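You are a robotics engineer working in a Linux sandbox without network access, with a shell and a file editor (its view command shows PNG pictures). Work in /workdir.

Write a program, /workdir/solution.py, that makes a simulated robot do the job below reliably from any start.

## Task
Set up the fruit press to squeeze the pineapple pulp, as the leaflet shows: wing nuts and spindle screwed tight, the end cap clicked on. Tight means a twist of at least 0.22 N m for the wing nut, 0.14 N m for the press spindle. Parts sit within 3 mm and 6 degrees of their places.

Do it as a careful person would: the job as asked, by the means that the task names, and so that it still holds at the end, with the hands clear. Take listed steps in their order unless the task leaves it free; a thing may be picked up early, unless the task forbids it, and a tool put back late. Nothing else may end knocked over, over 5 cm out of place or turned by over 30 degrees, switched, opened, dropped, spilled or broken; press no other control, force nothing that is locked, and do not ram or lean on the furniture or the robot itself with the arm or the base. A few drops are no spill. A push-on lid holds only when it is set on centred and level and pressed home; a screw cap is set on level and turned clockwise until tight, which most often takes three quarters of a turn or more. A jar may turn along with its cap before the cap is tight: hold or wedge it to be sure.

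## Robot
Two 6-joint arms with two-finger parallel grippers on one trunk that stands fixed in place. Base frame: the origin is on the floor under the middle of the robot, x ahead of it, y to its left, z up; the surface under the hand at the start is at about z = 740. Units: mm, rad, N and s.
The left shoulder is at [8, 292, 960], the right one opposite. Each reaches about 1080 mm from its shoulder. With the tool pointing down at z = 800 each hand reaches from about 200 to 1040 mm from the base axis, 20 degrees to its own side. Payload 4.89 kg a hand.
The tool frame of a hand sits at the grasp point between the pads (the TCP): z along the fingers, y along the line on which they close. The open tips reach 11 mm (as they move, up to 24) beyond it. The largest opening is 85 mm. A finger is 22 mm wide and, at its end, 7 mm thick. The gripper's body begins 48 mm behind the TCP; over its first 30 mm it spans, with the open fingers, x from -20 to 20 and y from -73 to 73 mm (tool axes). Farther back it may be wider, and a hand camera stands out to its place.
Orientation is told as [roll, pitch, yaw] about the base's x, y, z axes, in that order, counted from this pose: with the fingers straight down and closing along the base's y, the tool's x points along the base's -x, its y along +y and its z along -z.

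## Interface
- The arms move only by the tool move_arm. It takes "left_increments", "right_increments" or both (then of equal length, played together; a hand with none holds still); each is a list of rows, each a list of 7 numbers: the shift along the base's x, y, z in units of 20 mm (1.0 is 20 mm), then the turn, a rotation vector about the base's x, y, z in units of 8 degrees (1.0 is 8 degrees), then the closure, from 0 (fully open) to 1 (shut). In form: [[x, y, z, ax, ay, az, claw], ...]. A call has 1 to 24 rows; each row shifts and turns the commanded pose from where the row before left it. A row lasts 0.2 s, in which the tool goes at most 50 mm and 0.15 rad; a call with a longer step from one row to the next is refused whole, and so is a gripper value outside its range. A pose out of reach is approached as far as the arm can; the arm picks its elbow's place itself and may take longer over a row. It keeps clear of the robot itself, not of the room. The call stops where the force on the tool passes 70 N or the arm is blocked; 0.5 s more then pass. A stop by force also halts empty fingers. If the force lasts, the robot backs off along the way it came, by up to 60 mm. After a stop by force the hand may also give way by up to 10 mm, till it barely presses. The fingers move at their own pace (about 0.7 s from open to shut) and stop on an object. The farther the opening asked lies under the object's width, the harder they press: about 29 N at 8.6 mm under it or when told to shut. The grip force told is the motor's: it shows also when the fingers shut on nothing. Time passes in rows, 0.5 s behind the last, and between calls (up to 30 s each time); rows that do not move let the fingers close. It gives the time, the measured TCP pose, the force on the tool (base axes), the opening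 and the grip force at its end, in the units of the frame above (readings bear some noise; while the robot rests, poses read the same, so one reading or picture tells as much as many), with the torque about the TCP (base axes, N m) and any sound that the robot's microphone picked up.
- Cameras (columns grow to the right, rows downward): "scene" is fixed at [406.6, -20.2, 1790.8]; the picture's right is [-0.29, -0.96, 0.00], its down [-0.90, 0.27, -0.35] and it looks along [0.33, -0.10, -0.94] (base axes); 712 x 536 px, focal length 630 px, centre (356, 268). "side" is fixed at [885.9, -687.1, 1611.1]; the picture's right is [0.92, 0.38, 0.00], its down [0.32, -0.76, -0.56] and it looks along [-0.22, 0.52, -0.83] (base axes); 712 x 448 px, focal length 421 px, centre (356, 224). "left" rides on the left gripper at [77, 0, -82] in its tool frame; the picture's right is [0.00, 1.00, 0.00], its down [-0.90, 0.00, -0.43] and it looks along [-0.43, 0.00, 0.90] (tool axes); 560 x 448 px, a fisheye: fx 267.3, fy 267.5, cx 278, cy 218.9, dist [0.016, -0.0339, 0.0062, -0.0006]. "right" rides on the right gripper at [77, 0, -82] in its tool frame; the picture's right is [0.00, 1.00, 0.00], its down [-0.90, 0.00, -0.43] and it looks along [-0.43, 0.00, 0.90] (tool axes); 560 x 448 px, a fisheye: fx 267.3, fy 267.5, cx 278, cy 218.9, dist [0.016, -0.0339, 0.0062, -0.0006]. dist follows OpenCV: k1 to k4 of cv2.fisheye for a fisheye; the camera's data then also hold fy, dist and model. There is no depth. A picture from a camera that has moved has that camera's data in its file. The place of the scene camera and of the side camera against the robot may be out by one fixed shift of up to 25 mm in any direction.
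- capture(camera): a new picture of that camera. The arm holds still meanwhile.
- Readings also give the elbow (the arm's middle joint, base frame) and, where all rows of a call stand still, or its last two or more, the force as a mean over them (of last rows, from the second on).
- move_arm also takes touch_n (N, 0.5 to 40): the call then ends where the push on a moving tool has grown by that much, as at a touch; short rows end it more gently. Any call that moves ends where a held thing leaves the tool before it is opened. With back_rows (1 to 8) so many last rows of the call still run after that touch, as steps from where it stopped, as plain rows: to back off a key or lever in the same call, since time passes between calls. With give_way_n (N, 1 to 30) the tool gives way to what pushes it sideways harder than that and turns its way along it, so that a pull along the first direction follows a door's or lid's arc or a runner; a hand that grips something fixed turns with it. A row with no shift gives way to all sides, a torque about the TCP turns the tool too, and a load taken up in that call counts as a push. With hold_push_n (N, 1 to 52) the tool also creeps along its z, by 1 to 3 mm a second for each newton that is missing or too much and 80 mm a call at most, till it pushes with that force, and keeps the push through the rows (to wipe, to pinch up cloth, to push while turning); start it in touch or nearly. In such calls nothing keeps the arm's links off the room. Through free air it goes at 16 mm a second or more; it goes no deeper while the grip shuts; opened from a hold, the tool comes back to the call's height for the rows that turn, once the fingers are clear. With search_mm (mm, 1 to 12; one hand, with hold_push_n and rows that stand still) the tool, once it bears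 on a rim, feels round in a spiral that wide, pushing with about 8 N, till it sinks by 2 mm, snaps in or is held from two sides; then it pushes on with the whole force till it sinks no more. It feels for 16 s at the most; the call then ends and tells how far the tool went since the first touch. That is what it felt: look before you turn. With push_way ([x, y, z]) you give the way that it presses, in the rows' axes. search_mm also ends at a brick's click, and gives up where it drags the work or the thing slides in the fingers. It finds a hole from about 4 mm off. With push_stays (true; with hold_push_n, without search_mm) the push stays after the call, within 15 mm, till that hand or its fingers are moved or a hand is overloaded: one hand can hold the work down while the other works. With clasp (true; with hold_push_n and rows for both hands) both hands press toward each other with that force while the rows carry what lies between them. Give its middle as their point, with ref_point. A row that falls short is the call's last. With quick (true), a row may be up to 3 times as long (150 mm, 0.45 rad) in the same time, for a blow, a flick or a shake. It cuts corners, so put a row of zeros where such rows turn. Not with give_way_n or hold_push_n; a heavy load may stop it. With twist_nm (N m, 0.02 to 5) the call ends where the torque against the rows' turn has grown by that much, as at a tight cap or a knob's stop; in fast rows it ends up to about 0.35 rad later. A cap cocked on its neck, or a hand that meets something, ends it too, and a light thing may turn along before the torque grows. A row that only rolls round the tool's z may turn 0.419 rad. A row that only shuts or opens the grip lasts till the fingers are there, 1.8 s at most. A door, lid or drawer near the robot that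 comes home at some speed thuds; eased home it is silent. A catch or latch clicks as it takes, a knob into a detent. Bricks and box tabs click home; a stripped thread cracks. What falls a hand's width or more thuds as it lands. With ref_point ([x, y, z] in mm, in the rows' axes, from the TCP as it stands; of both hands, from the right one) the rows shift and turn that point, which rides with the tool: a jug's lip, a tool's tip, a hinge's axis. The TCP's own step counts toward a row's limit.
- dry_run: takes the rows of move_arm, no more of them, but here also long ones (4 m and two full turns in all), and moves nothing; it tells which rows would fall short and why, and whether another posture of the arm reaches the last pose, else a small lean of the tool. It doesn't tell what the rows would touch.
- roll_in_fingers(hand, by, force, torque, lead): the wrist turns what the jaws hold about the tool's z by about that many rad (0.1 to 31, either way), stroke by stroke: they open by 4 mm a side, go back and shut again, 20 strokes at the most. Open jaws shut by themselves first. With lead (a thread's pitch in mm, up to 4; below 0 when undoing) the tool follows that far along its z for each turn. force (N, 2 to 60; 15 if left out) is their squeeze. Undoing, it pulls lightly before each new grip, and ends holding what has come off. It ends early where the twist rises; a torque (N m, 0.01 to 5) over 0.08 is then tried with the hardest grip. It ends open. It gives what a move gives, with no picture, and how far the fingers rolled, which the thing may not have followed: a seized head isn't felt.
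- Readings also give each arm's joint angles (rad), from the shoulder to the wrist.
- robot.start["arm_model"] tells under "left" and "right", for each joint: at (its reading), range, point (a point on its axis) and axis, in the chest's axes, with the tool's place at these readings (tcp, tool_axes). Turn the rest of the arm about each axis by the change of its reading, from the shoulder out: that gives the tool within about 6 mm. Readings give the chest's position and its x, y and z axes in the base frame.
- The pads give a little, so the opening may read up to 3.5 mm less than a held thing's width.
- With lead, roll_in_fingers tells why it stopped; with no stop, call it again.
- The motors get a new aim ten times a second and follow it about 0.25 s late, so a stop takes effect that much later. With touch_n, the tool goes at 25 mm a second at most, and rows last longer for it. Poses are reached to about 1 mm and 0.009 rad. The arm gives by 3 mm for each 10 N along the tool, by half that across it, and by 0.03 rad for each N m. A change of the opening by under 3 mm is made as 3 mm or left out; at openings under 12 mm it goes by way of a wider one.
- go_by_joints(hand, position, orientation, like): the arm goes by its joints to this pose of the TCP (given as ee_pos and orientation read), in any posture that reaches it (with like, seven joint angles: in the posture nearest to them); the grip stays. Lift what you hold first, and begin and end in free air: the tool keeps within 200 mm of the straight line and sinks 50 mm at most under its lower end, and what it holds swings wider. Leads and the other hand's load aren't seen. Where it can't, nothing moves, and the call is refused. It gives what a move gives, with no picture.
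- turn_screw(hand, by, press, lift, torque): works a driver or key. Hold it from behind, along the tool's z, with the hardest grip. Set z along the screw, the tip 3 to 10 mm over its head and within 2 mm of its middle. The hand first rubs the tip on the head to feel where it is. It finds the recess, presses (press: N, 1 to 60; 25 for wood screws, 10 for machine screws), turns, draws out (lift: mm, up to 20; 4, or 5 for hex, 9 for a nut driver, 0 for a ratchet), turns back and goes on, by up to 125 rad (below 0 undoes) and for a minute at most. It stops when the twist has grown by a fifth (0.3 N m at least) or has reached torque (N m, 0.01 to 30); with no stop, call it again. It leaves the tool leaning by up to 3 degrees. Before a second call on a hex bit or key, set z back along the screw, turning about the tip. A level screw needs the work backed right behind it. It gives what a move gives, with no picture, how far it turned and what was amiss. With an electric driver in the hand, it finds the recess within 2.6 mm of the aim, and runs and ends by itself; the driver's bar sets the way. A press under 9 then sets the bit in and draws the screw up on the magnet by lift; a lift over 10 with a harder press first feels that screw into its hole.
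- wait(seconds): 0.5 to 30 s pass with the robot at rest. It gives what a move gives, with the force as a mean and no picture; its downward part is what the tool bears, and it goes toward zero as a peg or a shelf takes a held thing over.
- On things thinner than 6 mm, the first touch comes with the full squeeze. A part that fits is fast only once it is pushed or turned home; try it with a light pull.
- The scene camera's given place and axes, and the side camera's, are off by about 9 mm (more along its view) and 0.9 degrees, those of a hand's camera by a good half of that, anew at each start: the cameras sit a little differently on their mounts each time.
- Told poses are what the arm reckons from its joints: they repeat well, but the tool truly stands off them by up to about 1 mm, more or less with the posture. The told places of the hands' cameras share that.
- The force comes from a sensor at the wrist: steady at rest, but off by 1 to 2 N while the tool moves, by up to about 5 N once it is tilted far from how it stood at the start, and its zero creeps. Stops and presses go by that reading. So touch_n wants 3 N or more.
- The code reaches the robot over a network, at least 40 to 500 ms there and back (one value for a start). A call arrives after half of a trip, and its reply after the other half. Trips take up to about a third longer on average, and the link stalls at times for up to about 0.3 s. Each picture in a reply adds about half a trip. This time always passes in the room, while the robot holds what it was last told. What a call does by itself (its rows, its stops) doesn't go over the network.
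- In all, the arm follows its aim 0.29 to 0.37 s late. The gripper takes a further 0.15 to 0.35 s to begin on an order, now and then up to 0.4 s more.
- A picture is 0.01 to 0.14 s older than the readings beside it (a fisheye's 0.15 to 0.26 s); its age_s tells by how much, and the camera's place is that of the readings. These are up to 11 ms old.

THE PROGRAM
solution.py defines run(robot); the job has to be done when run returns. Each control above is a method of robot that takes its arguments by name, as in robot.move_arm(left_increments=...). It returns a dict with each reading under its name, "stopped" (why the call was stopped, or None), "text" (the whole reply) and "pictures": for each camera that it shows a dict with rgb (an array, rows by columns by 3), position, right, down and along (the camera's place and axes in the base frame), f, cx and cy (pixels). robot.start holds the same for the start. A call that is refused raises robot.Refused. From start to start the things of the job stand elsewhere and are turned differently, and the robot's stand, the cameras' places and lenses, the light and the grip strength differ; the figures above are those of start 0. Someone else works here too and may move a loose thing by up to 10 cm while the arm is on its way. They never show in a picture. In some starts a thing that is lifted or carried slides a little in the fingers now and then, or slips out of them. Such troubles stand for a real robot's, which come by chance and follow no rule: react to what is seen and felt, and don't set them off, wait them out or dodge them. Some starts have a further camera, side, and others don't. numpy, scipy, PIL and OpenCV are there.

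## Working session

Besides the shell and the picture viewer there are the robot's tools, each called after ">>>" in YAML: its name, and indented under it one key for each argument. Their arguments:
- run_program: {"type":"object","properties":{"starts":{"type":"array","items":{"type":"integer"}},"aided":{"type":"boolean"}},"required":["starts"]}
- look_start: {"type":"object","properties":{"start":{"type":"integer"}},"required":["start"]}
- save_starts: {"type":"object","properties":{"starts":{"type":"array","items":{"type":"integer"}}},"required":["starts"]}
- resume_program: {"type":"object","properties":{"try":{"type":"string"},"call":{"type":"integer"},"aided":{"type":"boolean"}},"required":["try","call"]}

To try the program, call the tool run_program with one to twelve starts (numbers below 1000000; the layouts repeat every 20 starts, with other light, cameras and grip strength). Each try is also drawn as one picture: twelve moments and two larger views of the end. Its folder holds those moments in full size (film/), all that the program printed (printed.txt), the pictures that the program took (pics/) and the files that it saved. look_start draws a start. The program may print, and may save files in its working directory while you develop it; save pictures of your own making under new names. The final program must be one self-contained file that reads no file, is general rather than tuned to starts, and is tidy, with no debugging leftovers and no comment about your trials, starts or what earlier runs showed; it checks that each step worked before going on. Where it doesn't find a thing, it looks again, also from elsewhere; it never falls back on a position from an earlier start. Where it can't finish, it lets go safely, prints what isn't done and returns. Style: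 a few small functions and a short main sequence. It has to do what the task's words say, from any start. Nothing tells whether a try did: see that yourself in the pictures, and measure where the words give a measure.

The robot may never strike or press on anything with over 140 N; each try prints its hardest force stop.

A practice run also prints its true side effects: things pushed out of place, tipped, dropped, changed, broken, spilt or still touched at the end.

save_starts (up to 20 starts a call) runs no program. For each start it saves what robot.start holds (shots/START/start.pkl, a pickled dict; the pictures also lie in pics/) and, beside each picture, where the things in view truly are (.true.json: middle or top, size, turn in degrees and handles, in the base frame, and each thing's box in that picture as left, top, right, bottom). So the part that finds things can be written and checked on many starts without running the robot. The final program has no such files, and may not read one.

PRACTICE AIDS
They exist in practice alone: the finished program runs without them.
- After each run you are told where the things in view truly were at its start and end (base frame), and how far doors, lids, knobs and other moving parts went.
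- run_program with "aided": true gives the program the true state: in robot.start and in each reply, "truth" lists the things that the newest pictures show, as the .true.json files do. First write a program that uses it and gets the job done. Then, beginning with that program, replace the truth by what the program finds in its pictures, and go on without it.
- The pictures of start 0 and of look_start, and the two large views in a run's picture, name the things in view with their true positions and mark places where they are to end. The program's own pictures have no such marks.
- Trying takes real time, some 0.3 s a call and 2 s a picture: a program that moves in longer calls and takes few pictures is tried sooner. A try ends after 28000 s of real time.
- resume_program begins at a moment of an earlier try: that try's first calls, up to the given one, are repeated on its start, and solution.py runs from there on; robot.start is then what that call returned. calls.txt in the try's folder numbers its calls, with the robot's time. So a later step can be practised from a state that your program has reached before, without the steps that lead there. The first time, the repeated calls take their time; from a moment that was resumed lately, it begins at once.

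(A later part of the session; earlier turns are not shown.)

View /workdir/runs/022_start94/film.png

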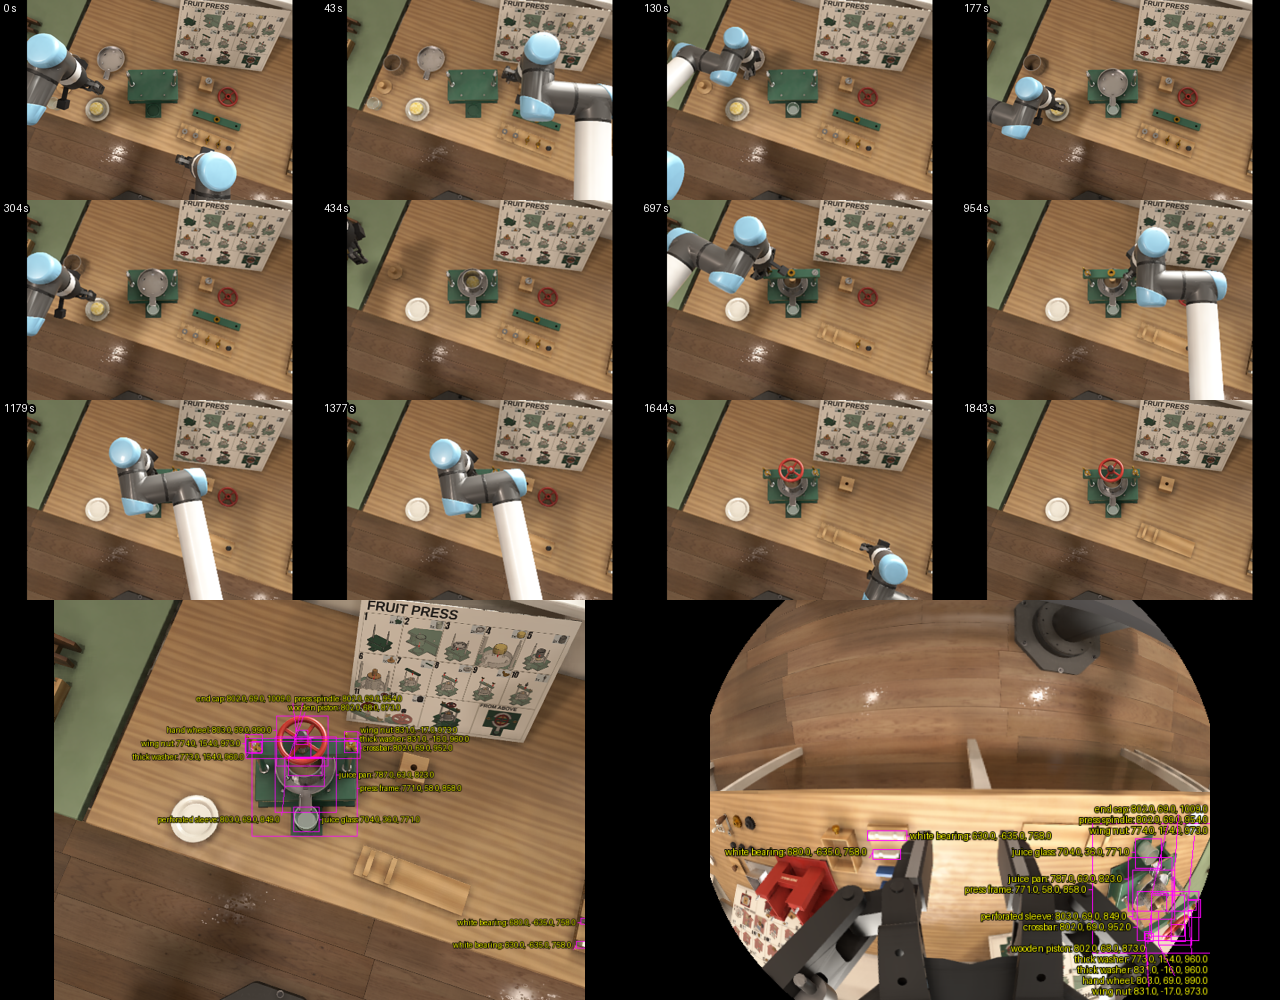

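```bash
cd /workdir && grep -l -i -E 'crack|thud' runs/01[89]_*/log.txt runs/022_*/log.txt; grep -h -o -i -E '[^ ]* heard[^.]*' runs/01[89]_*/log.txt runs/022_*/log.txt | sed 's/^[^ ]* //' | sort | uniq -c | sort -rn | head; echo; sed -n '210,240p;814,900p' runs/022_start94/log.txt | grep -v capture | cut -c1-230 | grep -v -E 'DROPTRUTH (press|juice|perf|pine|wood|cross|thick|hand|wing|white|small|parts)'
```

```text
     33 heard: snap

== piston at [682 465 740 0 0 0]: left grasp[0.0 0.0 50.5 0.0 0.0 15.0] yaw -27
#143 t381.1 L 21r d[-165.4 368.9 -191.2] a[0.1 -0.1 26.8] -> [682.2 464.7 848.6][0.1 0.1 14.9] F[0.2 0.3 0.4] M[-0.05 0.01 0.01] w44.4 g0.0
   locate piston in 1 spread 8 shares [0.79 0.79] [681.6 464.4 740.0 0.0] moved[-0.1 -0.2 0.0] 
#145 t382.6 L 2r d[-0.6 -0.3 -24.1] a[-0.1 -0.1 0.1] -> [681.4 464.1 824.8][0.1 0.1 14.9] F[-0.2 0.4 0.5] M[-0.06 -0.04 0.01] w44.4 g0.0
#146 t385.0 L 8r d[0.2 0.3 -34.3] a[-0.1 -0.1 0.1] touch_n=6 -> [681.5 464.2 790.4][0.1 0.1 14.9] F[0.1 0.1 0.1] M[-0.01 0.01 0.03] w44.4 g0.0
#147 t386.6 L 1r d[0.0 0.0 0.0] a[0.0 0.0 0.0] -> [681.5 464.2 790.4][0.1 0.1 14.9] F[0.1 0.1 0.1] M[-0.01 0.01 0.03] w14.4 g0.1
   hold piston share 0.07 stay 0.05 [0.3 0.0 -50.4 0.0 0.0 -15.0]  at[681.7 464.3 740.0 0.1 0.1 -0.1] 
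#149 t388.9 L 1r d[0.0 0.0 0.0] a[0.0 0.0 0.0] -> [681.5 464.2 790.4][0.1 0.1 14.9] F[0.1 0.4 0.0] M[-0.06 0.02 0.02] w44.4 g0.1
PRINT Setback: the fingers missed the piston.
#150 t394.1 L 22r d[0.0 0.0 249.6] a[0.0 0.0 0.0] -> [681.7 464.3 1040.4][0.1 0.1 14.9] F[0.1 0.2 -0.2] M[-0.02 -0.01 0.00] w44.4 g0.0
#151 t396.3 L 1r d[0.0 0.0 0.0] a[0.0 0.0 0.0] -> [681.7 464.3 1040.3][0.1 0.1 14.9] F[-0.2 0.3 -0.2] M[-0.04 -0.05 -0.01] w85.2 g0.2
#152 t397.5 R 2r d[0.0 0.0 0.0] a[0.0 0.0 0.0] -> [430.2 -480.5 1079.3][0.2 0.1 0.1] F[0.1 0.0 -0.7] M[-0.01 0.03 -0.01] w85.2 g0.0
#153 t398.5 R 1r d[0.0 0.0 0.0] a[0.0 0.0 0.0] -> [430.2 -480.5 1079.3][0.2 0.1 0.1] F[0.1 0.0 -0.7] M[-0.01 0.03 -0.02] w85.2 g0.0
#154 t402.6 L 17r d[-5.9 -24.2 -0.3] a[-0.1 -0.0 -118.4] -> [675.9 440.1 1039.9][-0.3 -0.1 -103.3] F[0.0 0.7 0.2] M[-0.09 -0.03 0.00] w85.2 g0.0
#156 t407.1 L 17r d[29.7 31.4 0.1] a[0.2 -0.1 119.8] -> [705.6 471.6 1040.3][0.0 0.0 16.6] F[-0.1 0.1 0.0] M[-0.02 -0.02 0.01] w85.2 g0.1
#158 t411.6 L 17r d[-42.1 10.0 -0.3] a[0.0 0.0 119.9] -> [663.6 482.4 1039.9][-0.1 -0.1 136.2] F[0.2 0.0 0.0] M[0.00 0.00 0.01] w85.2 g0.1
   candidates piston spread 140 19s 1.49/0.90[763 444 763]t0 1.44/0.90[764 444 762]t0 1.44/0.90[764 444 762]t0 1.43/0.90[764 444 762]t0 
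#160 t433.7 L 24r d[77.1 -29.4 0.1] a[0.0 0.1 -188.3] -> [740.3 453.2 1040.3][0.0 0.1 -52.2] F[-0.3 0.6 0.4] M[-0.11 -0.02 0.02] w85.2 g0.1
#161 t436.2 L 9r d[22.5 -8.6 0.0] a[0.0 -0.0 -54.9] -> [763.2 444.6 1040.0][-0.1 0.0 -106.8] F[0.3 0.3 0.2] M[-0.07 0.05 -0.01] w85.2 g0.0
#162 t441.8 L 24r d[0.0 -0.1 -117.9] a[-0.0 -0.1 -0.1] touch_n=5 -> [763.0 445.0 922.6][-0.1 0.0 -107.3] F[0.2 0.5 0.1] M[-0.08 0.03 0.03] w85.2 g0.0
#163 t445.8 L 16r d[0.0 -0.1 -68.8] a[-0.0 -0.0 -0.1] touch_n=5 -> [763.1 445.1 853.5][-0.1 0.0 -107.3] F[0.2 0.3 0.5] M[-0.03 0.03 0.02] w85.2 g0.1
#165 t451.7 L 24r d[0.1 -0.7 186.5] a[0.1 -0.1 120.3] -> [763.0 445.3 1040.8][0.3 0.2 12.8] F[0.2 0.5 -0.1] M[-0.06 0.01 0.00] w85.2 g0.1
#166 t452.8 L 2r d[0.0 0.0 0.0] a[0.0 0.0 0.0] -> [763.0 445.3 1040.8][0.3 0.2 12.7] F[0.2 0.5 -0.2] M[-0.06 0.02 0.00] w85.2 g0.1
#167 t458.4 L 24r d[0.1 -0.6 -118.4] a[-0.1 -0.2 0.2] touch_n=5 -> [763.0 445.1 922.6][0.0 -0.1 13.2] F[0.2 0.4 0.2] M[-0.06 0.02 0.03] w85.2 g0.0
#168 t462.4 L 16r d[0.1 -0.3 -69.1] a[-0.1 -0.1 0.1] touch_n=5 -> [763.2 445.2 854.0][0.0 -0.2 13.2] F[0.2 0.4 0.1] M[-0.07 0.02 0.01] w85.2 g0.1
== cap at [645 -328 748 0 0 -93]: right grasp[-0.0 -4.8 28.8 0.0 -15.0 90.0] yaw 289
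#646 t1468.3 R 22r d[-181.3 -423.4 -215.8] a[-0.0 0.2 -21.3] -> [639.3 -328.0 834.7][0.3 -15.0 -3.0] F[0.1 1.3 0.0] M[-0.20 0.04 -0.06] w35.6 g0.1
   locate cap in 1 spread 8 shares [0.92 0.92] [644.7 -328.1 748.0 -93.0] moved[-0.0 0.0 0.0] 
#648 t1469.8 R 2r d[0.7 0.1 -23.9] a[-0.3 -0.0 -0.1] -> [640.5 -327.8 811.2][-0.4 -14.8 -2.8] F[-0.3 0.8 0.4] M[-0.14 0.02 -0.04] w35.6 g0.0
#649 t1472.1 R 8r d[-0.5 -0.1 -34.4] a[0.4 -0.2 -0.1] touch_n=6 -> [640.2 -328.1 776.8][0.3 -15.0 -3.0] F[-0.2 1.1 -0.5] M[-0.17 0.00 -0.06] w35.6 g0.0
#650 t1473.7 R 1r d[0.0 0.0 0.0] a[0.0 0.0 0.0] -> [640.2 -328.1 776.9][0.3 -15.0 -3.0] F[-0.1 0.8 -0.1] M[-0.14 0.03 -0.05] w20.8 g25.0
   hold cap share 0.81 stay 0.75 [-3.1 0.0 -29.1 -15.0 0.0 -90.0]  at[644.7 -328.2 748.0 0.0 0.3 -92.9] 
#652 t1476.0 R 4r d[-0.2 0.2 44.9] a[-0.3 0.0 -0.1] -> [639.7 -328.1 821.2][-0.2 -15.2 -3.4] F[-0.3 1.1 -0.8] M[-0.19 -0.01 -0.07] w20.8 g25.0
#653 t1478.1 R 22r d[165.7 443.1 229.9] a[0.1 0.2 22.2] -> [714.0 -129.4 841.2][0.0 -14.9 6.6] F[-0.1 0.9 0.4] M[-0.14 0.02 -0.05] w9.6 g0.0 stopped in row 8 (right hand): the held thing left the tool; the commanded pose is now th
PRINT Setback: the cap has slipped out of the fingers.
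#656 t1483.2 L 2r d[0.0 0.0 0.0] a[0.0 0.0 0.0] -> [429.9 480.1 1080.1][0.3 -0.1 0.1] F[0.0 0.4 0.6] M[-0.05 -0.02 0.00] w58.0 g0.0
#657 t1484.8 L 1r d[0.0 0.0 0.0] a[0.0 0.0 0.0] -> [429.9 480.1 1080.1][0.3 -0.1 0.1] F[-0.3 0.4 0.4] M[-0.05 -0.06 0.00] w84.8 g0.1
#658 t1489.2 R 18r d[0.0 0.0 208.8] a[0.0 0.0 0.0] -> [713.7 -129.1 1051.2][0.1 -15.0 6.6] F[-0.5 1.3 0.2] M[-0.20 -0.03 -0.09] w9.6 g0.1
#659 t1491.3 R 1r d[0.0 0.0 0.0] a[0.0 0.0 0.0] -> [713.7 -129.1 1051.1][0.1 -15.0 6.6] F[-0.4 1.2 0.3] M[-0.20 -0.03 -0.08] w85.2 g0.0
#660 t1495.5 R 17r d[-2.5 -23.7 -1.1] a[9.7 8.2 -113.5] -> [710.6 -153.0 1048.9][-0.1 -0.1 -106.8] F[-1.1 1.5 -0.5] M[-0.25 -0.11 -0.02] w85.2 g0.0
#662 t1500.2 R 18r d[32.2 29.8 1.1] a[0.1 -0.0 119.9] -> [742.4 -122.9 1050.5][-0.2 0.2 12.9] F[-0.5 0.8 -0.7] M[-0.16 -0.04 -0.02] w85.2 g0.0
#664 t1504.8 R 18r d[-41.0 12.3 -0.5] a[0.2 0.1 120.2] -> [701.3 -110.2 1050.5][0.1 0.0 132.9] F[-0.3 1.1 -0.8] M[-0.17 -0.01 -0.03] w85.2 g0.0
   candidates cap spread 140 32s 1.11/0.67[832 -204 750]t11 1.11/0.64[831 -203 754]t20 1.09/0.67[832 -204 752]t11 1.09/0.61[832 -204 750]t0 
#666 t1540.6 R 24r d[101.4 -72.9 -0.4] a[-0.0 -0.0 -191.1] -> [801.8 -182.4 1050.2][0.1 0.1 -57.8] F[-0.4 1.0 -1.1] M[-0.19 -0.01 0.00] w85.2 g0.1
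#667 t1543.2 R 9r d[29.6 -21.3 -0.1] a[-0.0 0.0 -55.7] -> [831.1 -203.4 1050.1][0.1 0.0 -113.6] F[-0.3 1.0 -1.1] M[-0.16 -0.01 0.00] w85.2 g0.0
#668 t1548.8 R 24r d[0.6 -0.5 -119.7] a[0.0 0.1 -0.2] touch_n=5 -> [831.4 -203.4 930.6][0.1 0.0 -113.6] F[-0.2 1.2 0.2] M[-0.19 0.00 0.02] w85.2 g0.1
#669 t1554.4 R 24r d[0.6 -0.5 -114.7] a[0.0 0.1 -0.2] touch_n=5 -> [831.3 -203.6 815.5][0.1 0.0 -114.1] F[-0.6 0.4 -1.2] M[-0.10 -0.03 0.01] w85.2 g0.1
#670 t1555.3 R 1r d[0.0 0.0 0.0] a[0.0 0.0 0.0] touch_n=5 -> [831.3 -203.6 815.7][0.1 0.0 -114.1] F[-0.5 0.4 -1.1] M[-0.09 -0.03 0.00] w85.2 g0.0
#672 t1561.2 R 24r d[1.0 -0.8 234.3] a[-0.1 0.1 120.1] -> [832.2 -203.4 1049.7][0.3 0.0 6.0] F[-0.2 1.5 -1.1] M[-0.24 0.01 -0.01] w85.2 g0.1
#673 t1562.4 R 2r d[0.0 0.0 0.0] a[0.0 0.0 0.0] -> [832.2 -203.4 1049.7][0.2 0.0 5.8] F[-0.6 1.6 -0.9] M[-0.25 -0.04 -0.02] w85.2 g0.1
#674 t1568.0 R 24r d[0.0 -0.5 -119.5] a[-0.1 -0.0 0.1] touch_n=5 -> [832.5 -203.3 929.7][0.2 0.0 5.8] F[-0.9 1.1 0.1] M[-0.17 -0.09 0.02] w85.2 g0.1
#675 t1573.5 R 24r d[0.0 -0.5 -114.5] a[-0.1 -0.0 0.1] touch_n=5 -> [832.6 -203.2 814.7][0.2 0.0 5.8] F[-0.4 1.0 -0.1] M[-0.18 -0.01 0.00] w85.2 g0.1
#676 t1574.5 R 1r d[0.0 0.0 0.0] a[0.0 0.0 0.0] touch_n=5 -> [832.6 -203.2 814.8][0.2 0.0 5.8] F[-0.6 1.3 -0.2] M[-0.21 -0.03 0.00] w85.2 g0.1
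#678 t1580.4 R 24r d[-0.3 -1.2 235.2] a[-0.1 -0.1 120.2] -> [833.0 -204.7 1049.8][0.0 0.0 126.1] F[-0.6 1.3 -0.4] M[-0.22 -0.04 -0.01] w85.2 g0.1
#679 t1581.5 R 2r d[0.0 0.0 0.0] a[0.0 0.0 0.0] -> [832.9 -204.6 1049.9][0.0 0.0 126.0] F[-0.5 1.1 -0.4] M[-0.17 -0.02 -0.02] w85.2 g0.0
#680 t1587.1 R 24r d[-0.3 0.1 -119.6] a[0.0 0.0 -0.0] touch_n=5 -> [832.4 -204.4 930.1][0.0 0.0 126.0] F[-0.3 1.5 -0.4] M[-0.24 -0.01 0.00] w85.2 g0.1
#681 t1592.7 R 24r d[-0.3 0.1 -114.6] a[0.0 0.0 -0.0] touch_n=5 -> [832.7 -204.5 814.9][0.0 0.0 126.0] F[-0.4 1.4 -0.4] M[-0.23 -0.03 -0.01] w85.2 g0.1
#682 t1593.7 R 1r d[0.0 0.0 0.0] a[0.0 0.0 0.0] touch_n=5 -> [832.7 -204.5 815.0][0.0 0.0 126.0] F[-0.5 1.4 -0.5] M[-0.22 -0.03 0.00] w85.2 g0.0
   candidates cap spread 22 19s 1.02/0.59[832 -204 751]t14 0.98/0.57[832 -204 752]t13 0.98/0.57[832 -204 752]t13 0.97/0.57[832 -204 752]t12 
== cap at [834 -205 742 -12 -8 25]: right grasp[0.0 0.0 28.8 0.0 0.0 -15.0] yaw 12
#684 t1618.0 R 24r d[-4.7 3.0 207.2] a[5.3 -10.6 -116.5] -> [828.5 -202.4 1022.1][-9.4 -10.6 10.7] F[0.4 1.3 0.2] M[-0.19 0.13 -0.04] w36.0 g0.0
#685 t1620.6 R 9r d[0.0 0.0 -194.3] a[0.0 0.0 0.0] -> [828.0 -202.5 827.6][-9.4 -10.5 10.8] F[0.2 1.5 -0.3] M[-0.24 0.07 -0.05] w36.0 g0.1
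#686 t1621.8 R 2r d[-0.8 6.4 -24.5] a[-0.0 -0.1 -0.4] -> [827.4 -196.0 803.1][-9.4 -10.6 10.3] F[0.0 1.5 0.4] M[-0.23 0.06 -0.05] w36.0 g0.1
#687 t1624.2 R 8r d[0.6 -5.5 -33.1] a[-0.0 0.0 0.1] touch_n=6 -> [828.2 -201.1 769.8][-9.9 -10.6 10.4] F[-0.1 1.3 0.0] M[-0.21 0.05 -0.05] w36.0 g0.0
#688 t1625.8 R 1r d[0.0 0.0 0.0] a[0.0 0.0 0.0] -> [828.2 -201.0 769.9][-9.9 -10.6 10.4] F[-0.1 1.4 0.2] M[-0.22 0.04 -0.05] w24.8 g25.2
   hold cap share 0.47 stay 0.41 [-0.3 0.0 -28.7 0.0 0.0 15.0]  at[833.9 -205.0 742.0 -12.3 -7.7 25.3] 
#690 t1628.0 R 4r d[-1.3 6.6 43.9] a[0.5 0.1 0.1] -> [826.2 -194.7 814.2][-9.4 -10.5 10.3] F[-0.2 1.0 -0.5] M[-0.17 0.01 -0.04] w24.8 g24.9
#691 t1631.5 R 13r d[-181.2 -133.4 -9.5] a[8.6 11.0 -12.5] -> [645.2 -328.2 804.6][0.2 0.1 -2.9] F[-0.3 0.9 -0.4] M[-0.14 0.01 -0.02] w24.8 g24.6
   lower cap goal[645.0 -328.1 776.7 0.0 0.0 -3.0]
#692 t1632.8 R 3r d[-0.2 0.1 -7.9] a[-0.2 -0.1 -0.1] -> [645.5 -327.9 796.4][0.2 0.0 -2.9] F[-0.1 1.3 0.1] M[-0.20 0.04 0.00] w24.8 g25.2
#693 t1635.2 R 11r d[-0.5 -0.2 -28.7] a[-0.2 0.0 -0.1] touch_n=4 -> [645.5 -328.2 779.8][-0.3 -0.1 -3.4] F[0.0 1.3 -0.2] M[-0.20 0.00 0.00] w24.8 g24.8 stopped in row 8 (right hand): the force on the tool changed by as much as was
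   lowered cap True off[0.5 -0.1 3.1 -0.3 -0.1 -0.4]
#694 t1636.5 R 1r d[0.0 0.0 0.0] a[0.0 0.0 0.0] -> [645.5 -328.2 779.7][-0.3 -0.1 -3.4] F[-0.3 1.0 -0.7] M[-0.17 0.01 0.01] w31.2 g0.0
#695 t1638.5 R 6r d[0.0 0.0 55.0] a[0.0 0.0 0.0] -> [645.4 -328.0 835.3][-0.3 -0.1 -3.4] F[-0.4 0.7 -1.2] M[-0.13 -0.01 -0.02] w31.6 g0.1
== cap at [645 -328 748 0 0 -93]: right grasp[-0.0 -4.8 28.8 0.0 -15.0 90.0] yaw 289
#696 t1644.2 R 20r d[-5.4 0.1 -0.5] a[-0.5 -14.9 0.4] -> [640.0 -327.8 833.8][-0.1 -14.9 -2.9] F[-0.1 1.3 0.0] M[-0.20 0.04 -0.05] w36.4 g0.0
   locate cap in 1 spread 8 shares [0.43 0.43] NONE 
PRINT Setback: the cap is not where it was.
#698 t1645.7 L 2r d[0.0 0.0 0.0] a[0.0 0.0 0.0] -> [429.9 480.1 1080.1][0.3 -0.1 0.1] F[0.2 0.4 0.2] M[-0.05 0.05 0.01] w84.8 g0.1
#699 t1646.7 L 1r d[0.0 0.0 0.0] a[0.0 0.0 0.0] -> [429.9 480.1 1080.1][0.3 -0.1 0.1] F[0.5 0.5 0.3] M[-0.05 0.09 0.01] w84.8 g0.1
#700 t1651.1 R 18r d[0.0 0.0 216.2] a[0.0 0.0 0.0] -> [639.4 -327.6 1050.7][-0.1 -14.9 -2.9] F[-0.4 1.9 0.3] M[-0.29 0.02 -0.10] w36.4 g0.0
#701 t1652.8 R 1r d[0.0 0.0 0.0] a[0.0 0.0 0.0] -> [639.4 -327.6 1050.6][-0.1 -14.9 -2.9] F[-0.5 1.9 0.1] M[-0.30 0.00 -0.10] w85.2 g0.1
#702 t1657.2 R 18r d[-8.7 -21.2 -0.6] a[11.0 5.4 -121.2] -> [631.9 -349.2 1050.3][0.4 -0.2 -124.2] F[-0.8 2.1 -0.8] M[-0.32 -0.06 -0.02] w85.2 g0.1
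#704 t1661.9 R 18r d[37.8 19.3 -0.3] a[-0.0 0.4 120.1] -> [669.9 -329.6 1050.3][-0.2 -0.2 -4.3] F[-1.0 1.5 -0.3] M[-0.24 -0.10 -0.02] w85.2 g0.0
#706 t1666.6 R 18r d[-36.1 24.0 -0.3] a[-0.0 0.2 120.1] -> [633.0 -305.6 1049.9][0.0 0.2 115.9] F[-0.1 0.8 -0.4] M[-0.13 0.03 -0.01] w85.2 g0.1
   candidates cap spread 140 18s 1.35/0.80[643 -327 757]t2 1.34/0.79[643 -327 757]t2 1.33/0.75[643 -327 758]t0 1.33/0.79[643 -327 758]t3 
#708 t1690.3 R 24r d[7.7 -16.8 0.1] a[0.0 -0.1 -191.9] -> [640.3 -322.3 1050.1][0.1 0.1 -76.0] F[-0.8 0.9 -0.5] M[-0.15 -0.05 -0.02] w85.2 g0.2
#709 t1692.8 R 8r d[1.9 -4.2 0.0] a[-0.0 0.0 -48.0] -> [642.2 -326.6 1050.1][0.0 0.1 -124.0] F[-0.5 0.9 -0.1] M[-0.16 -0.01 -0.01] w85.2 g0.1
#710 t1698.3 R 24r d[0.2 -0.0 -118.7] a[-0.0 0.0 -0.0] touch_n=5 -> [642.7 -326.6 932.0][0.0 0.1 -124.0] F[-0.4 1.1 -0.5] M[-0.19 0.00 0.00] w85.2 g0.0
#711 t1703.9 R 24r d[0.2 -0.0 -108.9] a[-0.0 0.0 -0.0] touch_n=5 -> [642.3 -326.1 825.0][0.0 0.1 -124.0] F[-0.8 1.0 -0.4] M[-0.16 -0.06 0.00] w85.2 g0.1
#713 t1709.8 R 24r d[0.3 -0.5 225.0] a[-0.1 -0.0 120.0] -> [642.0 -326.2 1049.4][0.3 -0.1 -3.9] F[-0.7 0.9 -0.5] M[-0.15 -0.04 -0.02] w85.2 g0.1
#714 t1710.8 R 1r d[0.0 0.0 0.0] a[0.0 0.0 0.0] -> [642.0 -326.2 1049.5][0.3 -0.1 -3.9] F[-0.6 1.0 -0.7] M[-0.17 -0.03 -0.02] w85.2 g0.0
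#715 t1716.3 R 24r d[0.3 -0.2 -118.4] a[-0.1 0.1 -0.1] touch_n=5 -> [642.4 -326.3 931.7][-0.2 -0.2 -3.9] F[-0.7 1.5 -0.3] M[-0.26 -0.04 0.00] w85.2 g0.0
#716 t1721.9 R 24r d[0.3 -0.2 -108.6] a[-0.1 0.1 -0.1] touch_n=5 -> [642.8 -326.5 824.4][-0.2 -0.2 -3.9] F[-0.3 1.1 -0.1] M[-0.19 0.02 0.00] w85.2 g0.0
#718 t1727.8 R 24r d[-0.2 -0.1 225.6] a[-0.1 0.3 119.9] -> [642.4 -326.1 1049.8][-0.3 0.1 116.0] F[-0.9 0.9 -0.5] M[-0.15 -0.07 -0.01] w85.2 g0.1
#719 t1728.8 R 1r d[0.0 0.0 0.0] a[0.0 0.0 0.0] -> [642.4 -326.1 1049.9][-0.3 0.1 115.9] F[-1.1 0.8 -0.6] M[-0.14 -0.09 -0.01] w85.2 g0.2
```

```bash
cd /workdir && grep -E 'DROPTRUTH (end|wing|pine)' runs/022_start94/log.txt runs/022_start89/log.txt | cut -c1-160; ls runs/022_start94 | grep -E '^o_(6[5-9]|7)'; cat dev/m.sh; sh dev/m.sh 022_start94 'PRINT Setback: the cap has' 8
```

```text
o_651_held.jpg
o_683_cand.jpg
o_689_held.jpg
o_697_cap.jpg
o_722_cand.jpg
o_728_held.jpg
o_737_cap.jpg
o_741_held.jpg
o_744_held.jpg
o_746_fram.jpg
o_746_held.jpg
o_748_held.jpg
o_761_cap.jpg
o_761_fram.jpg
#!/bin/sh
# compact move log: m.sh RUN 'pattern' N [occurrence]
awk -v p="$2" -v n="$3" -v k="${4:-1}" '$0~p{c++; if(c==k) on=n} on>0{print; on--}' runs/$1/log.txt | sed -e 's/stopped in row \([0-9]*\) ([a-z]* hand): the \([a-z]*\).*/STOP\1 \2/' -e 's/-0\.0\b/0/g' -e 's/\b0\.0\b/0/g' -e 's/ t[0-9.]* [LR] / /' -e 's/ d\[0 0 0\]//' -e 's/ a\[0 0 0\]//' -e 's/ -> //' | cut -c1-200
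PRINT Setback: the cap has slipped out of the fingers.
#656 2r[429.9 480.1 1080.1][0.3 -0.1 0.1] F[0 0.4 0.6] M[-0.05 -0.02 0.00] w58.0 g0.0
#657 1r[429.9 480.1 1080.1][0.3 -0.1 0.1] F[-0.3 0.4 0.4] M[-0.05 -0.06 0.00] w84.8 g0.1
#658 18r d[0 0 208.8][713.7 -129.1 1051.2][0.1 -15.0 6.6] F[-0.5 1.3 0.2] M[-0.20 -0.03 -0.09] w9.6 g0.1
#659 1r[713.7 -129.1 1051.1][0.1 -15.0 6.6] F[-0.4 1.2 0.3] M[-0.20 -0.03 -0.08] w85.2 g0.0
#660 17r d[-2.5 -23.7 -1.1] a[9.7 8.2 -113.5][710.6 -153.0 1048.9][-0.1 -0.1 -106.8] F[-1.1 1.5 -0.5] M[-0.25 -0.11 -0.02] w85.2 g0.0
#661 capture right
#662 18r d[32.2 29.8 1.1] a[0.1 0 119.9][742.4 -122.9 1050.5][-0.2 0.2 12.9] F[-0.5 0.8 -0.7] M[-0.16 -0.04 -0.02] w85.2 g0.0
```

```bash
cd /workdir && python3 - <<'E'
import cv2,numpy as np
d='runs/022_start94/'
ims=[cv2.imread(d+f) for f in ('o_683_cand.jpg','o_689_held.jpg','o_697_cap.jpg','o_722_cand.jpg')]
cv2.imwrite('dev/view_cap94.png',np.hstack(ims))
E
sed -n '900,961p' runs/022_start94/log.txt | grep -v -E '^#' | cut -c1-200
```

```text
   candidates cap spread 22 20s 1.00/0.65[642 -327 759]t87 0.98/0.51[642 -327 758]t5 0.97/0.51[642 -327 758]t1 0.96/0.49[642 -327 758]t0 
== cap at [651 -323 758 -9 -87 29]: right grasp[13.5 0.0 28.3 0.0 38.0 0.0] yaw -48
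   hold cap share 0.75 stay 0.73 [7.6 0.0 -30.8 0.0 -38.0 0.0]  at[650.7 -323.2 758.2 -13.6 -86.4 34.3] 
   lower cap goal[653.4 -337.7 776.9 0.0 38.0 -48.0]
   lowered cap True off[-0.3 -0.2 2.4 -0.3 0.3 -0.3]
== cap at [645 -328 748 0 0 -93]: right grasp[-0.0 -4.8 28.8 0.0 -15.0 90.0] yaw 289
   locate cap in 1 spread 8 shares [0.95 0.95] [644.1 -328.0 748.0 -93.0] moved[-0.6 0.2 0.0] 
   hold cap share 0.75 stay 0.75 [-2.7 0.0 -29.2 -15.0 0.0 -90.0]  at[644.1 -327.8 748.0 0.1 -0.4 -92.8] 
   hold cap share 0.78 stay 0.78 [-2.7 0.0 -29.2 -15.0 0.0 -90.0]  at[811.0 116.4 1022.5 0.2 0.0 -71.4] 
   hold cap share 0.78 stay 0.78 [-2.7 0.0 -29.2 -15.0 0.0 -90.0]  at[844.0 35.0 1022.9 0.1 0.1 -71.3] 
   locate frame in 2 spread 8 shares [0.63 0.63] [802.0 68.5 740.0 -71.4] moved[-0.2 0.2 -0.1] 
   support [802.5 68.8 898.0 63.7] moved[0.4 0.1] 0.42
   hold cap share 0.72 stay 0.69 [-2.7 0.0 -29.2 -15.0 0.0 -90.0]  at[802.1 68.3 1029.6 0.1 0.1 -71.3] 
   lower cap goal[797.4 67.1 1027.9 0.0 -15.0 18.7]
   lowered cap True off[-0.1 -0.4 1.4 0.1 -0.1 -0.1]
   locate frame in 2 spread 8 shares [0.70 0.70] [802.4 68.5 740.0 -71.4] moved[0.4 -0.1 0.0] 
   support [802.7 68.6 898.0 63.7] moved[0.2 0.0] 0.27
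   locate cap in 2 spread 10 shares [0.85 0.85] [802.6 68.6 999.0 -71.3] moved[0.1 -0.0 0.0] 
PRINT The cap is in place.
```

View /workdir/dev/view_cap94.png

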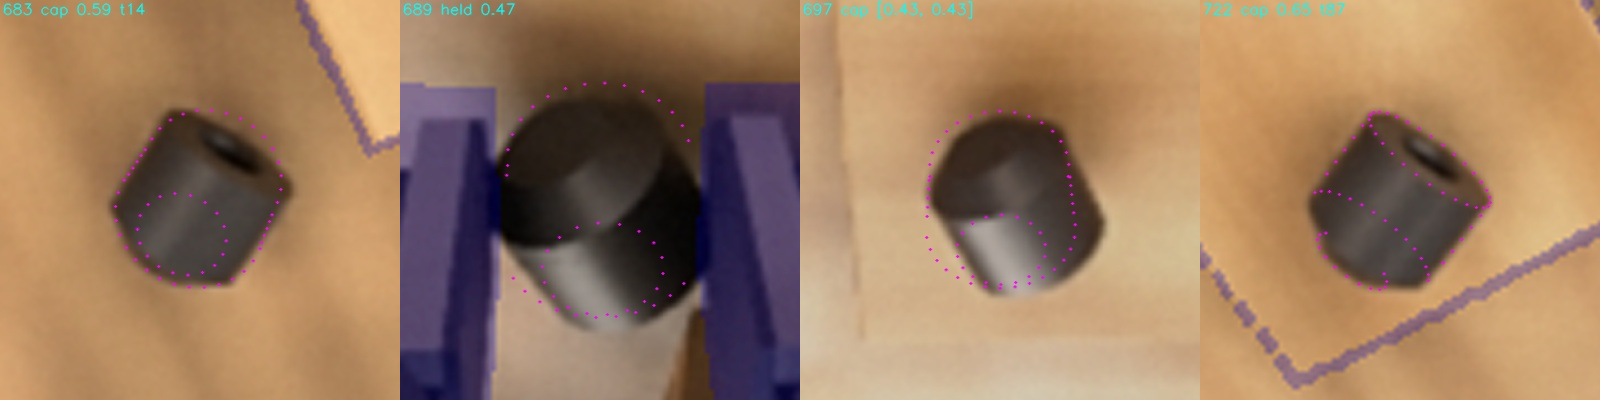

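```bash
cd /workdir && cat dev/sol.py; cat dev/sp3.py; cat dev/sp2.py; ls runs/022_start94/e_6[6-9]* runs/022_start94/e_7*; ls dev/*.py | tr '\n' ' '
```

```text
import glob
exec(''.join(open(f).read() for f in sorted(glob.glob('/workdir/src/[a-z]_*.py'))))
NAMES={'press frame':FRAME,'juice glass':GLASS,'juice pan':PAN,'perforated sleeve':SLEEVE,'pineapple pulp bundle':PULP,'wooden piston':PISTON,'crossbar':BAR,'thick washer':WASHER,'hand wheel':WHEEL,'wing nut':NUT,'press spindle':SPINDLE,'end cap':CAP,'parts board':BOARD}
def from_truth(T):
    out=[]
    for t in T:
        if t['name'] not in NAMES: continue
        p=NAMES[t['name']];q=pose(*t['centre'][:2],t['foot_top_z'][0],yaw=t['yaw'])
        if p is FRAME: q=compose(q,pose(y=33))
        if p is PAN: q=compose(q,pose(y=16))
        out.append((p,q))
    return out
class Fake: start={}
from sol import *
import pickle,sys
PARTS={p.name:p for p in NAMES.values()}
for r in sorted(pickle.load(open('/tmp/sp2.pkl','rb')),key=lambda r:r['part']):
    P=PARTS[r['part']];mid=lambda q:compose(q,P.middle);c=r['true'] and np.array(r['true']['centre']);f=lambda s:f"t{tilt(s[1]):.0f} {s[0]:.2f}/{s[2]:.2f}".replace('0.','.')
    U=[]
    for s in r['A']:
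        if all(apart(mid(s[1]),mid(u[1]))>20 for u in U): U.append(s)
    k=[i for i,s in enumerate(U) if c is not None and apart(mid(s[1]),c)<20];o=f"{r['id']:7s} T{r['true'] and r['true']['tilt']} rank {k[:1]} {f(U[k[0]]) if k else ''} |"
    for place,C in r['C']:
        if not C: continue
        if c is not None and apart(place,c)<22:
            up=next((s for s in C if tilt(s[1])<.01),None);sk=next((s for s in C if tilt(s[1])>=.01),None)
            o+=f" HERE up {f(up) if up else ''} askew {f(sk) if sk else ''} d{apart(mid(C[0][1]),c):.0f}|"
        else: o+=' '+f(C[0])
    print(o)
from sp import *
def one(c):
    cv2.setNumThreads(1);P,near,T,tr,H,_=prep(c);b=Bench(Fake);th=Thing(P,near);b.things=[Thing(p,q) for p,q in T]+[th]
    d=pickle.load(open(f"{c['r']}/e_{c['high'][0]:03d}.pkl",'rb'))
    for t,x in zip(b.things,[t for t in d['things'] if not(t[3] and t[0]==P.name)]): t.fitted=x[2]
    A=b.candidates(H,th,near,140);out=[]
    for ns in c['close']:
        V=[load(c['r'],n) for n in ns];at=sum(v.q for v in V)/3
        place=min((compose(q,P.middle) for _,q,_ in A),key=lambda p:apart(p,at))
        if apart(place,at)>10: place=pose(*at[:2],TABLE)
        out.append((place,b.candidates(V+[v for v in H if apart(v.q,place)<250],th,place,22)))
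    return dict(id=c['id'],part=P.name,true=tr,A=A,C=out)
if __name__=='__main__':
    R=list(Pool(2).imap(one,[c for c in cases() if c['close']]));pickle.dump(R,open('/tmp/sp2.pkl','wb'))
runs/022_start94/e_661.pkl
runs/022_start94/e_663.pkl
runs/022_start94/e_665.pkl
runs/022_start94/e_671.pkl
runs/022_start94/e_677.pkl
runs/022_start94/e_683.pkl
runs/022_start94/e_697.pkl
runs/022_start94/e_703.pkl
runs/022_start94/e_705.pkl
runs/022_start94/e_707.pkl
runs/022_start94/e_712.pkl
runs/022_start94/e_717.pkl
runs/022_start94/e_722.pkl
runs/022_start94/e_737.pkl
runs/022_start94/e_759.pkl
runs/022_start94/e_761.pkl
dev/acc.py dev/c1.py dev/c2.py dev/c3.py dev/cam0.py dev/data.py dev/dd.py dev/dl.py dev/e1.py dev/e2.py dev/e3.py dev/e4.py dev/e5.py dev/e6.py dev/e7.py dev/ed.py dev/f1.py dev/f2.py dev/f3.py dev/f4.py dev/f5.py dev/fit0.py dev/g1.py dev/g2.py dev/geo.py dev/h1.py dev/hd.py dev/hv.py dev/ih.py dev/ihs.py dev/k1.py dev/l2.py dev/layouts.py dev/lib0.py dev/lib1.py dev/mont.py dev/p1.py dev/rc.py dev/rcs.py dev/rcv.py dev/sl.py dev/sl2.py dev/sol.py dev/solution_016.py dev/sp.py dev/sp2.py dev/sp3.py dev/t1.py dev/t2.py dev/tb.py dev/tb2.py dev/tq.py dev/v1.py dev/v2.py dev/v3.py dev/v4.py dev/v5.py dev/v6.py dev/v7.py dev/x_collect.py dev/x_drop.py dev/x_log.py dev/x_truth.py dev/z1.py 
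```

```bash
cd /workdir && cat dev/sp.py; cat dev/x_drop.py; cd dev; python3 sp3.py | cut -c1-170
```

```text
from hv import *
def cases(run='017'):
    """first seek after each SPOILED: part, truth, high views, close views near the truth"""
    for r in sorted(glob.glob(f'/workdir/runs/{run}_start*')):
        caps=[];cur=None
        for l in open(r+'/log.txt'):
            if m:=re.match(r'#(\d+) capture (left|right)',l): caps.append(int(m[1]))
            if m:=re.match(r'SPOILED (.*?) +(TRUE.*)?$',l.strip()+' '): cur=dict(r=r,part=m[1].strip(),high=None,close=[],id=r[-2:]+m[1][:4])
            if cur and (m:=re.match(r'   candidates .* spread (140|22) ',l)):
                if m[1]=='140' and cur['high']: yield cur;cur=None
                elif m[1]=='140': cur['high']=caps[-3:]
                else: cur['close'].append(caps[-3:])
            if cur and l.startswith(('RESULT','==')):
                if cur['high']: yield cur
                cur=None
def prep(c):
    P=PARTS[c['part']];H=[load(c['r'],n) for n in c['high']];d=pickle.load(open(f"{c['r']}/e_{c['high'][0]:03d}.pkl",'rb'))
    near=next(t[1] for t in d['things'] if t[3] and t[0]==P.name);T=[(ALL[t[0]],t[1]) for t in d['things'] if t[1] is not near]
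    tr=[t for v in H for t in v.truth if t['name']==TN[P.name]];tr=min(tr,key=lambda t:apart(np.array(t['centre']),near),default=None)
    C=[[load(c['r'],n) for n in ns] for ns in c['close']];at=np.array(tr['centre']) if tr else near
    C=min(C,key=lambda V:apart(sum(v.q for v in V)/3,at))
    return P,near,T,tr,H,C
if __name__=='__main__':
    ims=[]
    for c in cases():
        if c['part'] not in sys.argv[1:]: continue
        P,near,T,tr,H,C=prep(c);at=np.array(tr['centre']) if tr else np.r_[(sum(v.q for v in C)/3)[:2],750];r=P.span+5
        E=np.c_[at+corners((-r,r),(-r,r),(0,))*.8,np.tile([1,0,0,0,0,0,0],(4,1))]
        ims.append(np.vstack([draw(v,E,170,dots=False,label=f"{c['id']} {tr and tr['tilt']}") for v in C]))
    cv2.imwrite('/tmp/m.png',np.hstack(ims))


# ================= development: leave parts askew on purpose, then recover them (practice only)
def _seat(s,step):
    if step.support is FRAME: return compose(s.first(FRAME,True).q,step.seat)
    return compose(_seat(s,next(t for t in STEPS if t.part is step.support)),step.seat)
Bench.seat=_seat
def _spoil(bench,hand,thing,rng):
    P=thing.part;blocks=bench.blocks(thing);balls=hand_balls(P.grip.gap);front=bench.first(BOARD,False).q[0]
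    for _ in range(4000):
        xy=thing.home[:2]+rng.uniform(-1,1,2)*(30 if P is WASHER else 110 if P in(CAP,NUT) else 220);o=outside(blocks,*xy);yaw=rng.uniform(0,360)
        if P in(PAN,WHEEL,WASHER,BAR):
            r=dict(pan=65,wheel=47,washer=12,crossbar=16)[P.name];i=o.argmin();top=blocks[i,8]
            if P is WASHER: i=np.argmin(o+99*(blocks[:,8]!=TABLE+16));top=TABLE+16
            if not(.2*r<o[i]<.4*r) or top>TABLE+(20 if P is not WHEEL else 50) or (P is not WASHER and (o<(r+12 if P is not BAR else 100)).sum()>1+(P is BAR)*3): continue
            at=pose(*xy,top+2,yaw=yaw);goal=hand.unwound(compose(at,inverse(hand.hold)))
        else:
            if o.min()<P.span+22 or xy[0]<front+15 or xy[0]>thing.home[0]+40+80*(P in(CAP,NUT)): continue
            goal=hand.unwound(pose(*xy,0,0,rng.choice([60,-60]),yaw));goal[2]=TABLE+3-P.lowest(compose(goal,hand.hold))
        if gaps(hand,goal,balls,blocks).min()>(3 if P is not WASHER else -3) and awkwardness(hand,goal,45,balls,beside(blocks,compose(goal,hand.hold)))<45: break
    else: log('NOSPOT');put_back(bench,hand);return False
    bench.travel(hand,hand.raised(goal,goal[2]+35));hand.move(goal-pose(z=4),step=4,touch_n=4);hand.release();hand.back_off(60);thing.lost=True;let_go(bench)
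    return True
def _drops(robot):
    bench=Bench(robot);bench.survey();rng=np.random.default_rng(int(bench.things[0].q[0]*10))
    for step in [s for i,s in enumerate(STEPS) if s.part is not STEPS[i-1].part and s.part.name in _WHICH]:
        thing=bench.first(step.part,False);out=None
        try:
            hand,on_part,yaw=hover(bench,step,thing,bench.seat(step));pinpoint(bench,hand,thing);pick(bench,hand,thing,on_part)
            if not _spoil(bench,hand,thing,rng): continue
        except Trouble as why:
            log('TROUBLE',why);let_go(bench)
            if not thing.lost: continue
        bench.look(hand);was=_true(thing.part,thing.q);log('SPOILED',step.part.name,was);whys=[]
        for n in range(3):
            try:
                if thing.lost: recover(bench,step,thing)
                hand,on_part,yaw=hover(bench,step,thing,bench.seat(step));pinpoint(bench,hand,thing);out='ok'+_true(thing.part,thing.q)[-6:];break
            except Trouble as why:
                whys.append(str(why)[:60]);log('WHY',why);let_go(bench)
                if not isinstance(why,Setback): break
        let_go(bench);log('RESULT',step.part.name,was[-7:],out,whys)
    for hand in bench.hands: bench.park(hand)
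_WHICH=('glass','pan','pulp','sleeve','crossbar','washer','wing nut','spindle','wheel','cap')
def run(robot):
    try: _drops(_Robot(robot))
    except Exception: log(traceback.format_exc());builtins.print(traceback.format_exc()[-600:])
32cap   T86 rank [0] t43 1.13/.64 | HERE up t0 1.08/.57 askew t6 1.11/.65 d0|
33cap   TNone rank []  | t1 1.45/.74
35cap   T180 rank [0] t0 1.47/.67 | HERE up t0 1.44/.65 askew t3 1.43/.71 d1|
37cap   TNone rank []  | t0 1.45/.67
40cap   TNone rank []  | t1 1.40/.71
43cap   TNone rank []  | t0 1.42/.67
33cros  T6 rank [0] t6 1.25/.91 | HERE up t0 1.10/.56 askew t7 1.29/.92 d1|
35cros  T33 rank [0] t34 1.38/.87 | HERE up t0 1.00/.42 askew t34 1.39/.87 d1|
37cros  T6 rank [0] t6 1.30/.91 | HERE up t0 1.07/.51 askew t6 1.31/.91 d1|
40cros  T32 rank [0] t31 1.42/.91 | HERE up t0 .85/.33 askew t30 1.42/.90 d1|
43cros  TNone rank []  | t45 .50/.33 t6 1.27/.90
32glas  T86 rank [0] t85 1.04/.71 | HERE up t0 .46/.25 askew t85 .94/.63 d1| t96 .45/.29 t72 .59/.42 t90 .53/.44 t99 .48/.38 t89 .59/.34 t68 .47/.27 t97 .52/.36
33glas  T87 rank [0] t86 1.02/.68 | HERE up t0 .54/.28 askew t86 .91/.59 d1| t90 .48/.37 t102 .47/.29 t90 .47/.30
35glas  T86 rank [0] t90 .88/.59 | HERE up t0 .54/.31 askew t87 .85/.59 d1| t105 .49/.34
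37glas  T86 rank [0] t87 .95/.67 | HERE up t0 .54/.35 askew t86 .87/.61 d0| t39 .60/.43 t97 .38/.29 t22 .38/.20 t102 .74/.45 t87 .52/.35 t102 .58/.35 t105 .50/.35
40glas  T0 rank [0] t0 1.23/.72 | HERE up t0 1.24/.71 askew t0 1.20/.74 d0| t71 .48/.30 t93 .39/.26 t83 .36/.27
32pulp  T0 rank [0] t6 1.58/.94 | HERE up t0 1.44/.80 askew t4 1.45/.86 d1|
33pulp  T0 rank [0] t0 1.62/.95 | HERE up t0 1.49/.88 askew t1 1.45/.88 d1|
35pulp  T0 rank [0] t0 1.66/.96 | HERE up t0 1.54/.90 askew t2 1.52/.93 d0|
37pulp  T23 rank [0] t14 1.35/.88 | HERE up t0 1.14/.69 askew t21 1.29/.84 d0|
40pulp  T0 rank [0] t0 1.61/.93 | HERE up t0 1.51/.87 askew t1 1.48/.89 d1|
43pulp  T0 rank [0] t7 1.61/.97 | HERE up t0 1.45/.83 askew t2 1.43/.85 d0|
32slee  T90 rank [0] t90 1.07/.76 | HERE up t0 .45/.30 askew t90 .94/.68 d1|
33slee  T90 rank [0] t90 .97/.71 | HERE up t0 .43/.35 askew t90 .90/.66 d0|
35slee  T90 rank [1] t73 .63/.37 | t90 .63/.36 t92 .57/.35 HERE up t0 .41/.27 askew t90 .93/.67 d1| t96 .35/.26
37slee  T90 rank [0] t91 .69/.37 | HERE up t0 .42/.27 askew t99 .59/.32 d10| HERE up t0 .40/.24 askew t89 .55/.28 d5| t98 .44/.26 t96 .62/.36 t102 .50/.41 t74 .57/.39 t10
40slee  T90 rank [0] t90 1.13/.79 | HERE up t0 .38/.28 askew t90 .96/.69 d1|
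43slee  T90 rank [0] t89 1.06/.79 | HERE up t0 .38/.27 askew t90 .91/.69 d1|
32spin  T0 rank [0] t5 1.17/.78 | HERE up t0 1.13/.70 askew t1 1.14/.77 d0|
33spin  T82 rank [1] t83 .69/.48 | HERE up t0 .27/.18 askew t82 .71/.52 d2| t99 .69/.52 t0 .41/.32 t92 .39/.29
35spin  T0 rank [0] t0 1.21/.79 | HERE up t0 1.15/.80 askew t2 1.09/.81 d0|
37spin  T0 rank [0] t0 1.32/.85 | HERE up t0 1.26/.86 askew t1 1.22/.86 d1|
32wash  T27 rank [0] t30 1.51/.91 | HERE up t0 1.34/.67 askew t29 1.53/.90 d1|
33wash  T31 rank [0] t34 1.32/.88 | HERE up t0 1.16/.59 askew t32 1.39/.87 d1|
35wash  T28 rank [0] t4 1.31/.76 | HERE up t0 1.34/.67 askew t28 1.38/.76 d0|
37wash  T27 rank [0] t35 1.13/.76 | t81 .77/.71 t81 .82/.69 HERE up t0 1.05/.62 askew t31 1.15/.76 d1|
40wash  T24 rank [0] t0 1.25/.81 | HERE up t0 1.19/.64 askew t27 1.31/.85 d1|
43wash  TNone rank []  | t27 1.56/.84
32whee  T15 rank [0] t0 .93/.30 | t71 .43/.30 t45 .37/.23 HERE up t0 1.24/.61 askew t14 1.48/.85 d1|
33whee  T13 rank [0] t0 1.22/.60 | HERE up t0 1.24/.64 askew t12 1.46/.84 d2|
35whee  T25 rank [0] t0 .88/.35 | t47 .36/.28 HERE up t0 1.07/.52 askew t25 1.34/.76 d0|
37whee  T16 rank [0] t0 .63/.00 | t69 .48/.41 t67 .41/.34 HERE up t0 1.19/.56 askew t16 1.28/.69 d1|
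40whee  T41 rank [0] t38 1.42/.88 | HERE up t0 .71/.38 askew t40 1.34/.77 d1|
43whee  TNone rank []  | t17 1.41/.79
32wing  T0 rank [0] t0 1.02/.67 | HERE up t0 1.14/.67 askew t1 .97/.68 d1|
35wing  T0 rank [0] t2 1.05/.69 | HERE up t0 1.05/.63 askew t2 1.00/.64 d1| t11 .66/.47 t18 .67/.49 t0 .59/.36
37wing  T0 rank [0] t0 .95/.62 | HERE up t0 1.05/.63 askew t3 .91/.64 d1| t0 .51/.33 t14 .52/.42 t0 .71/.41
40wing  T0 rank [0] t0 .97/.59 | HERE up t0 1.01/.59 askew t1 .95/.63 d1| t18 .65/.43 t0 .46/.30 t0 .54/.31
```

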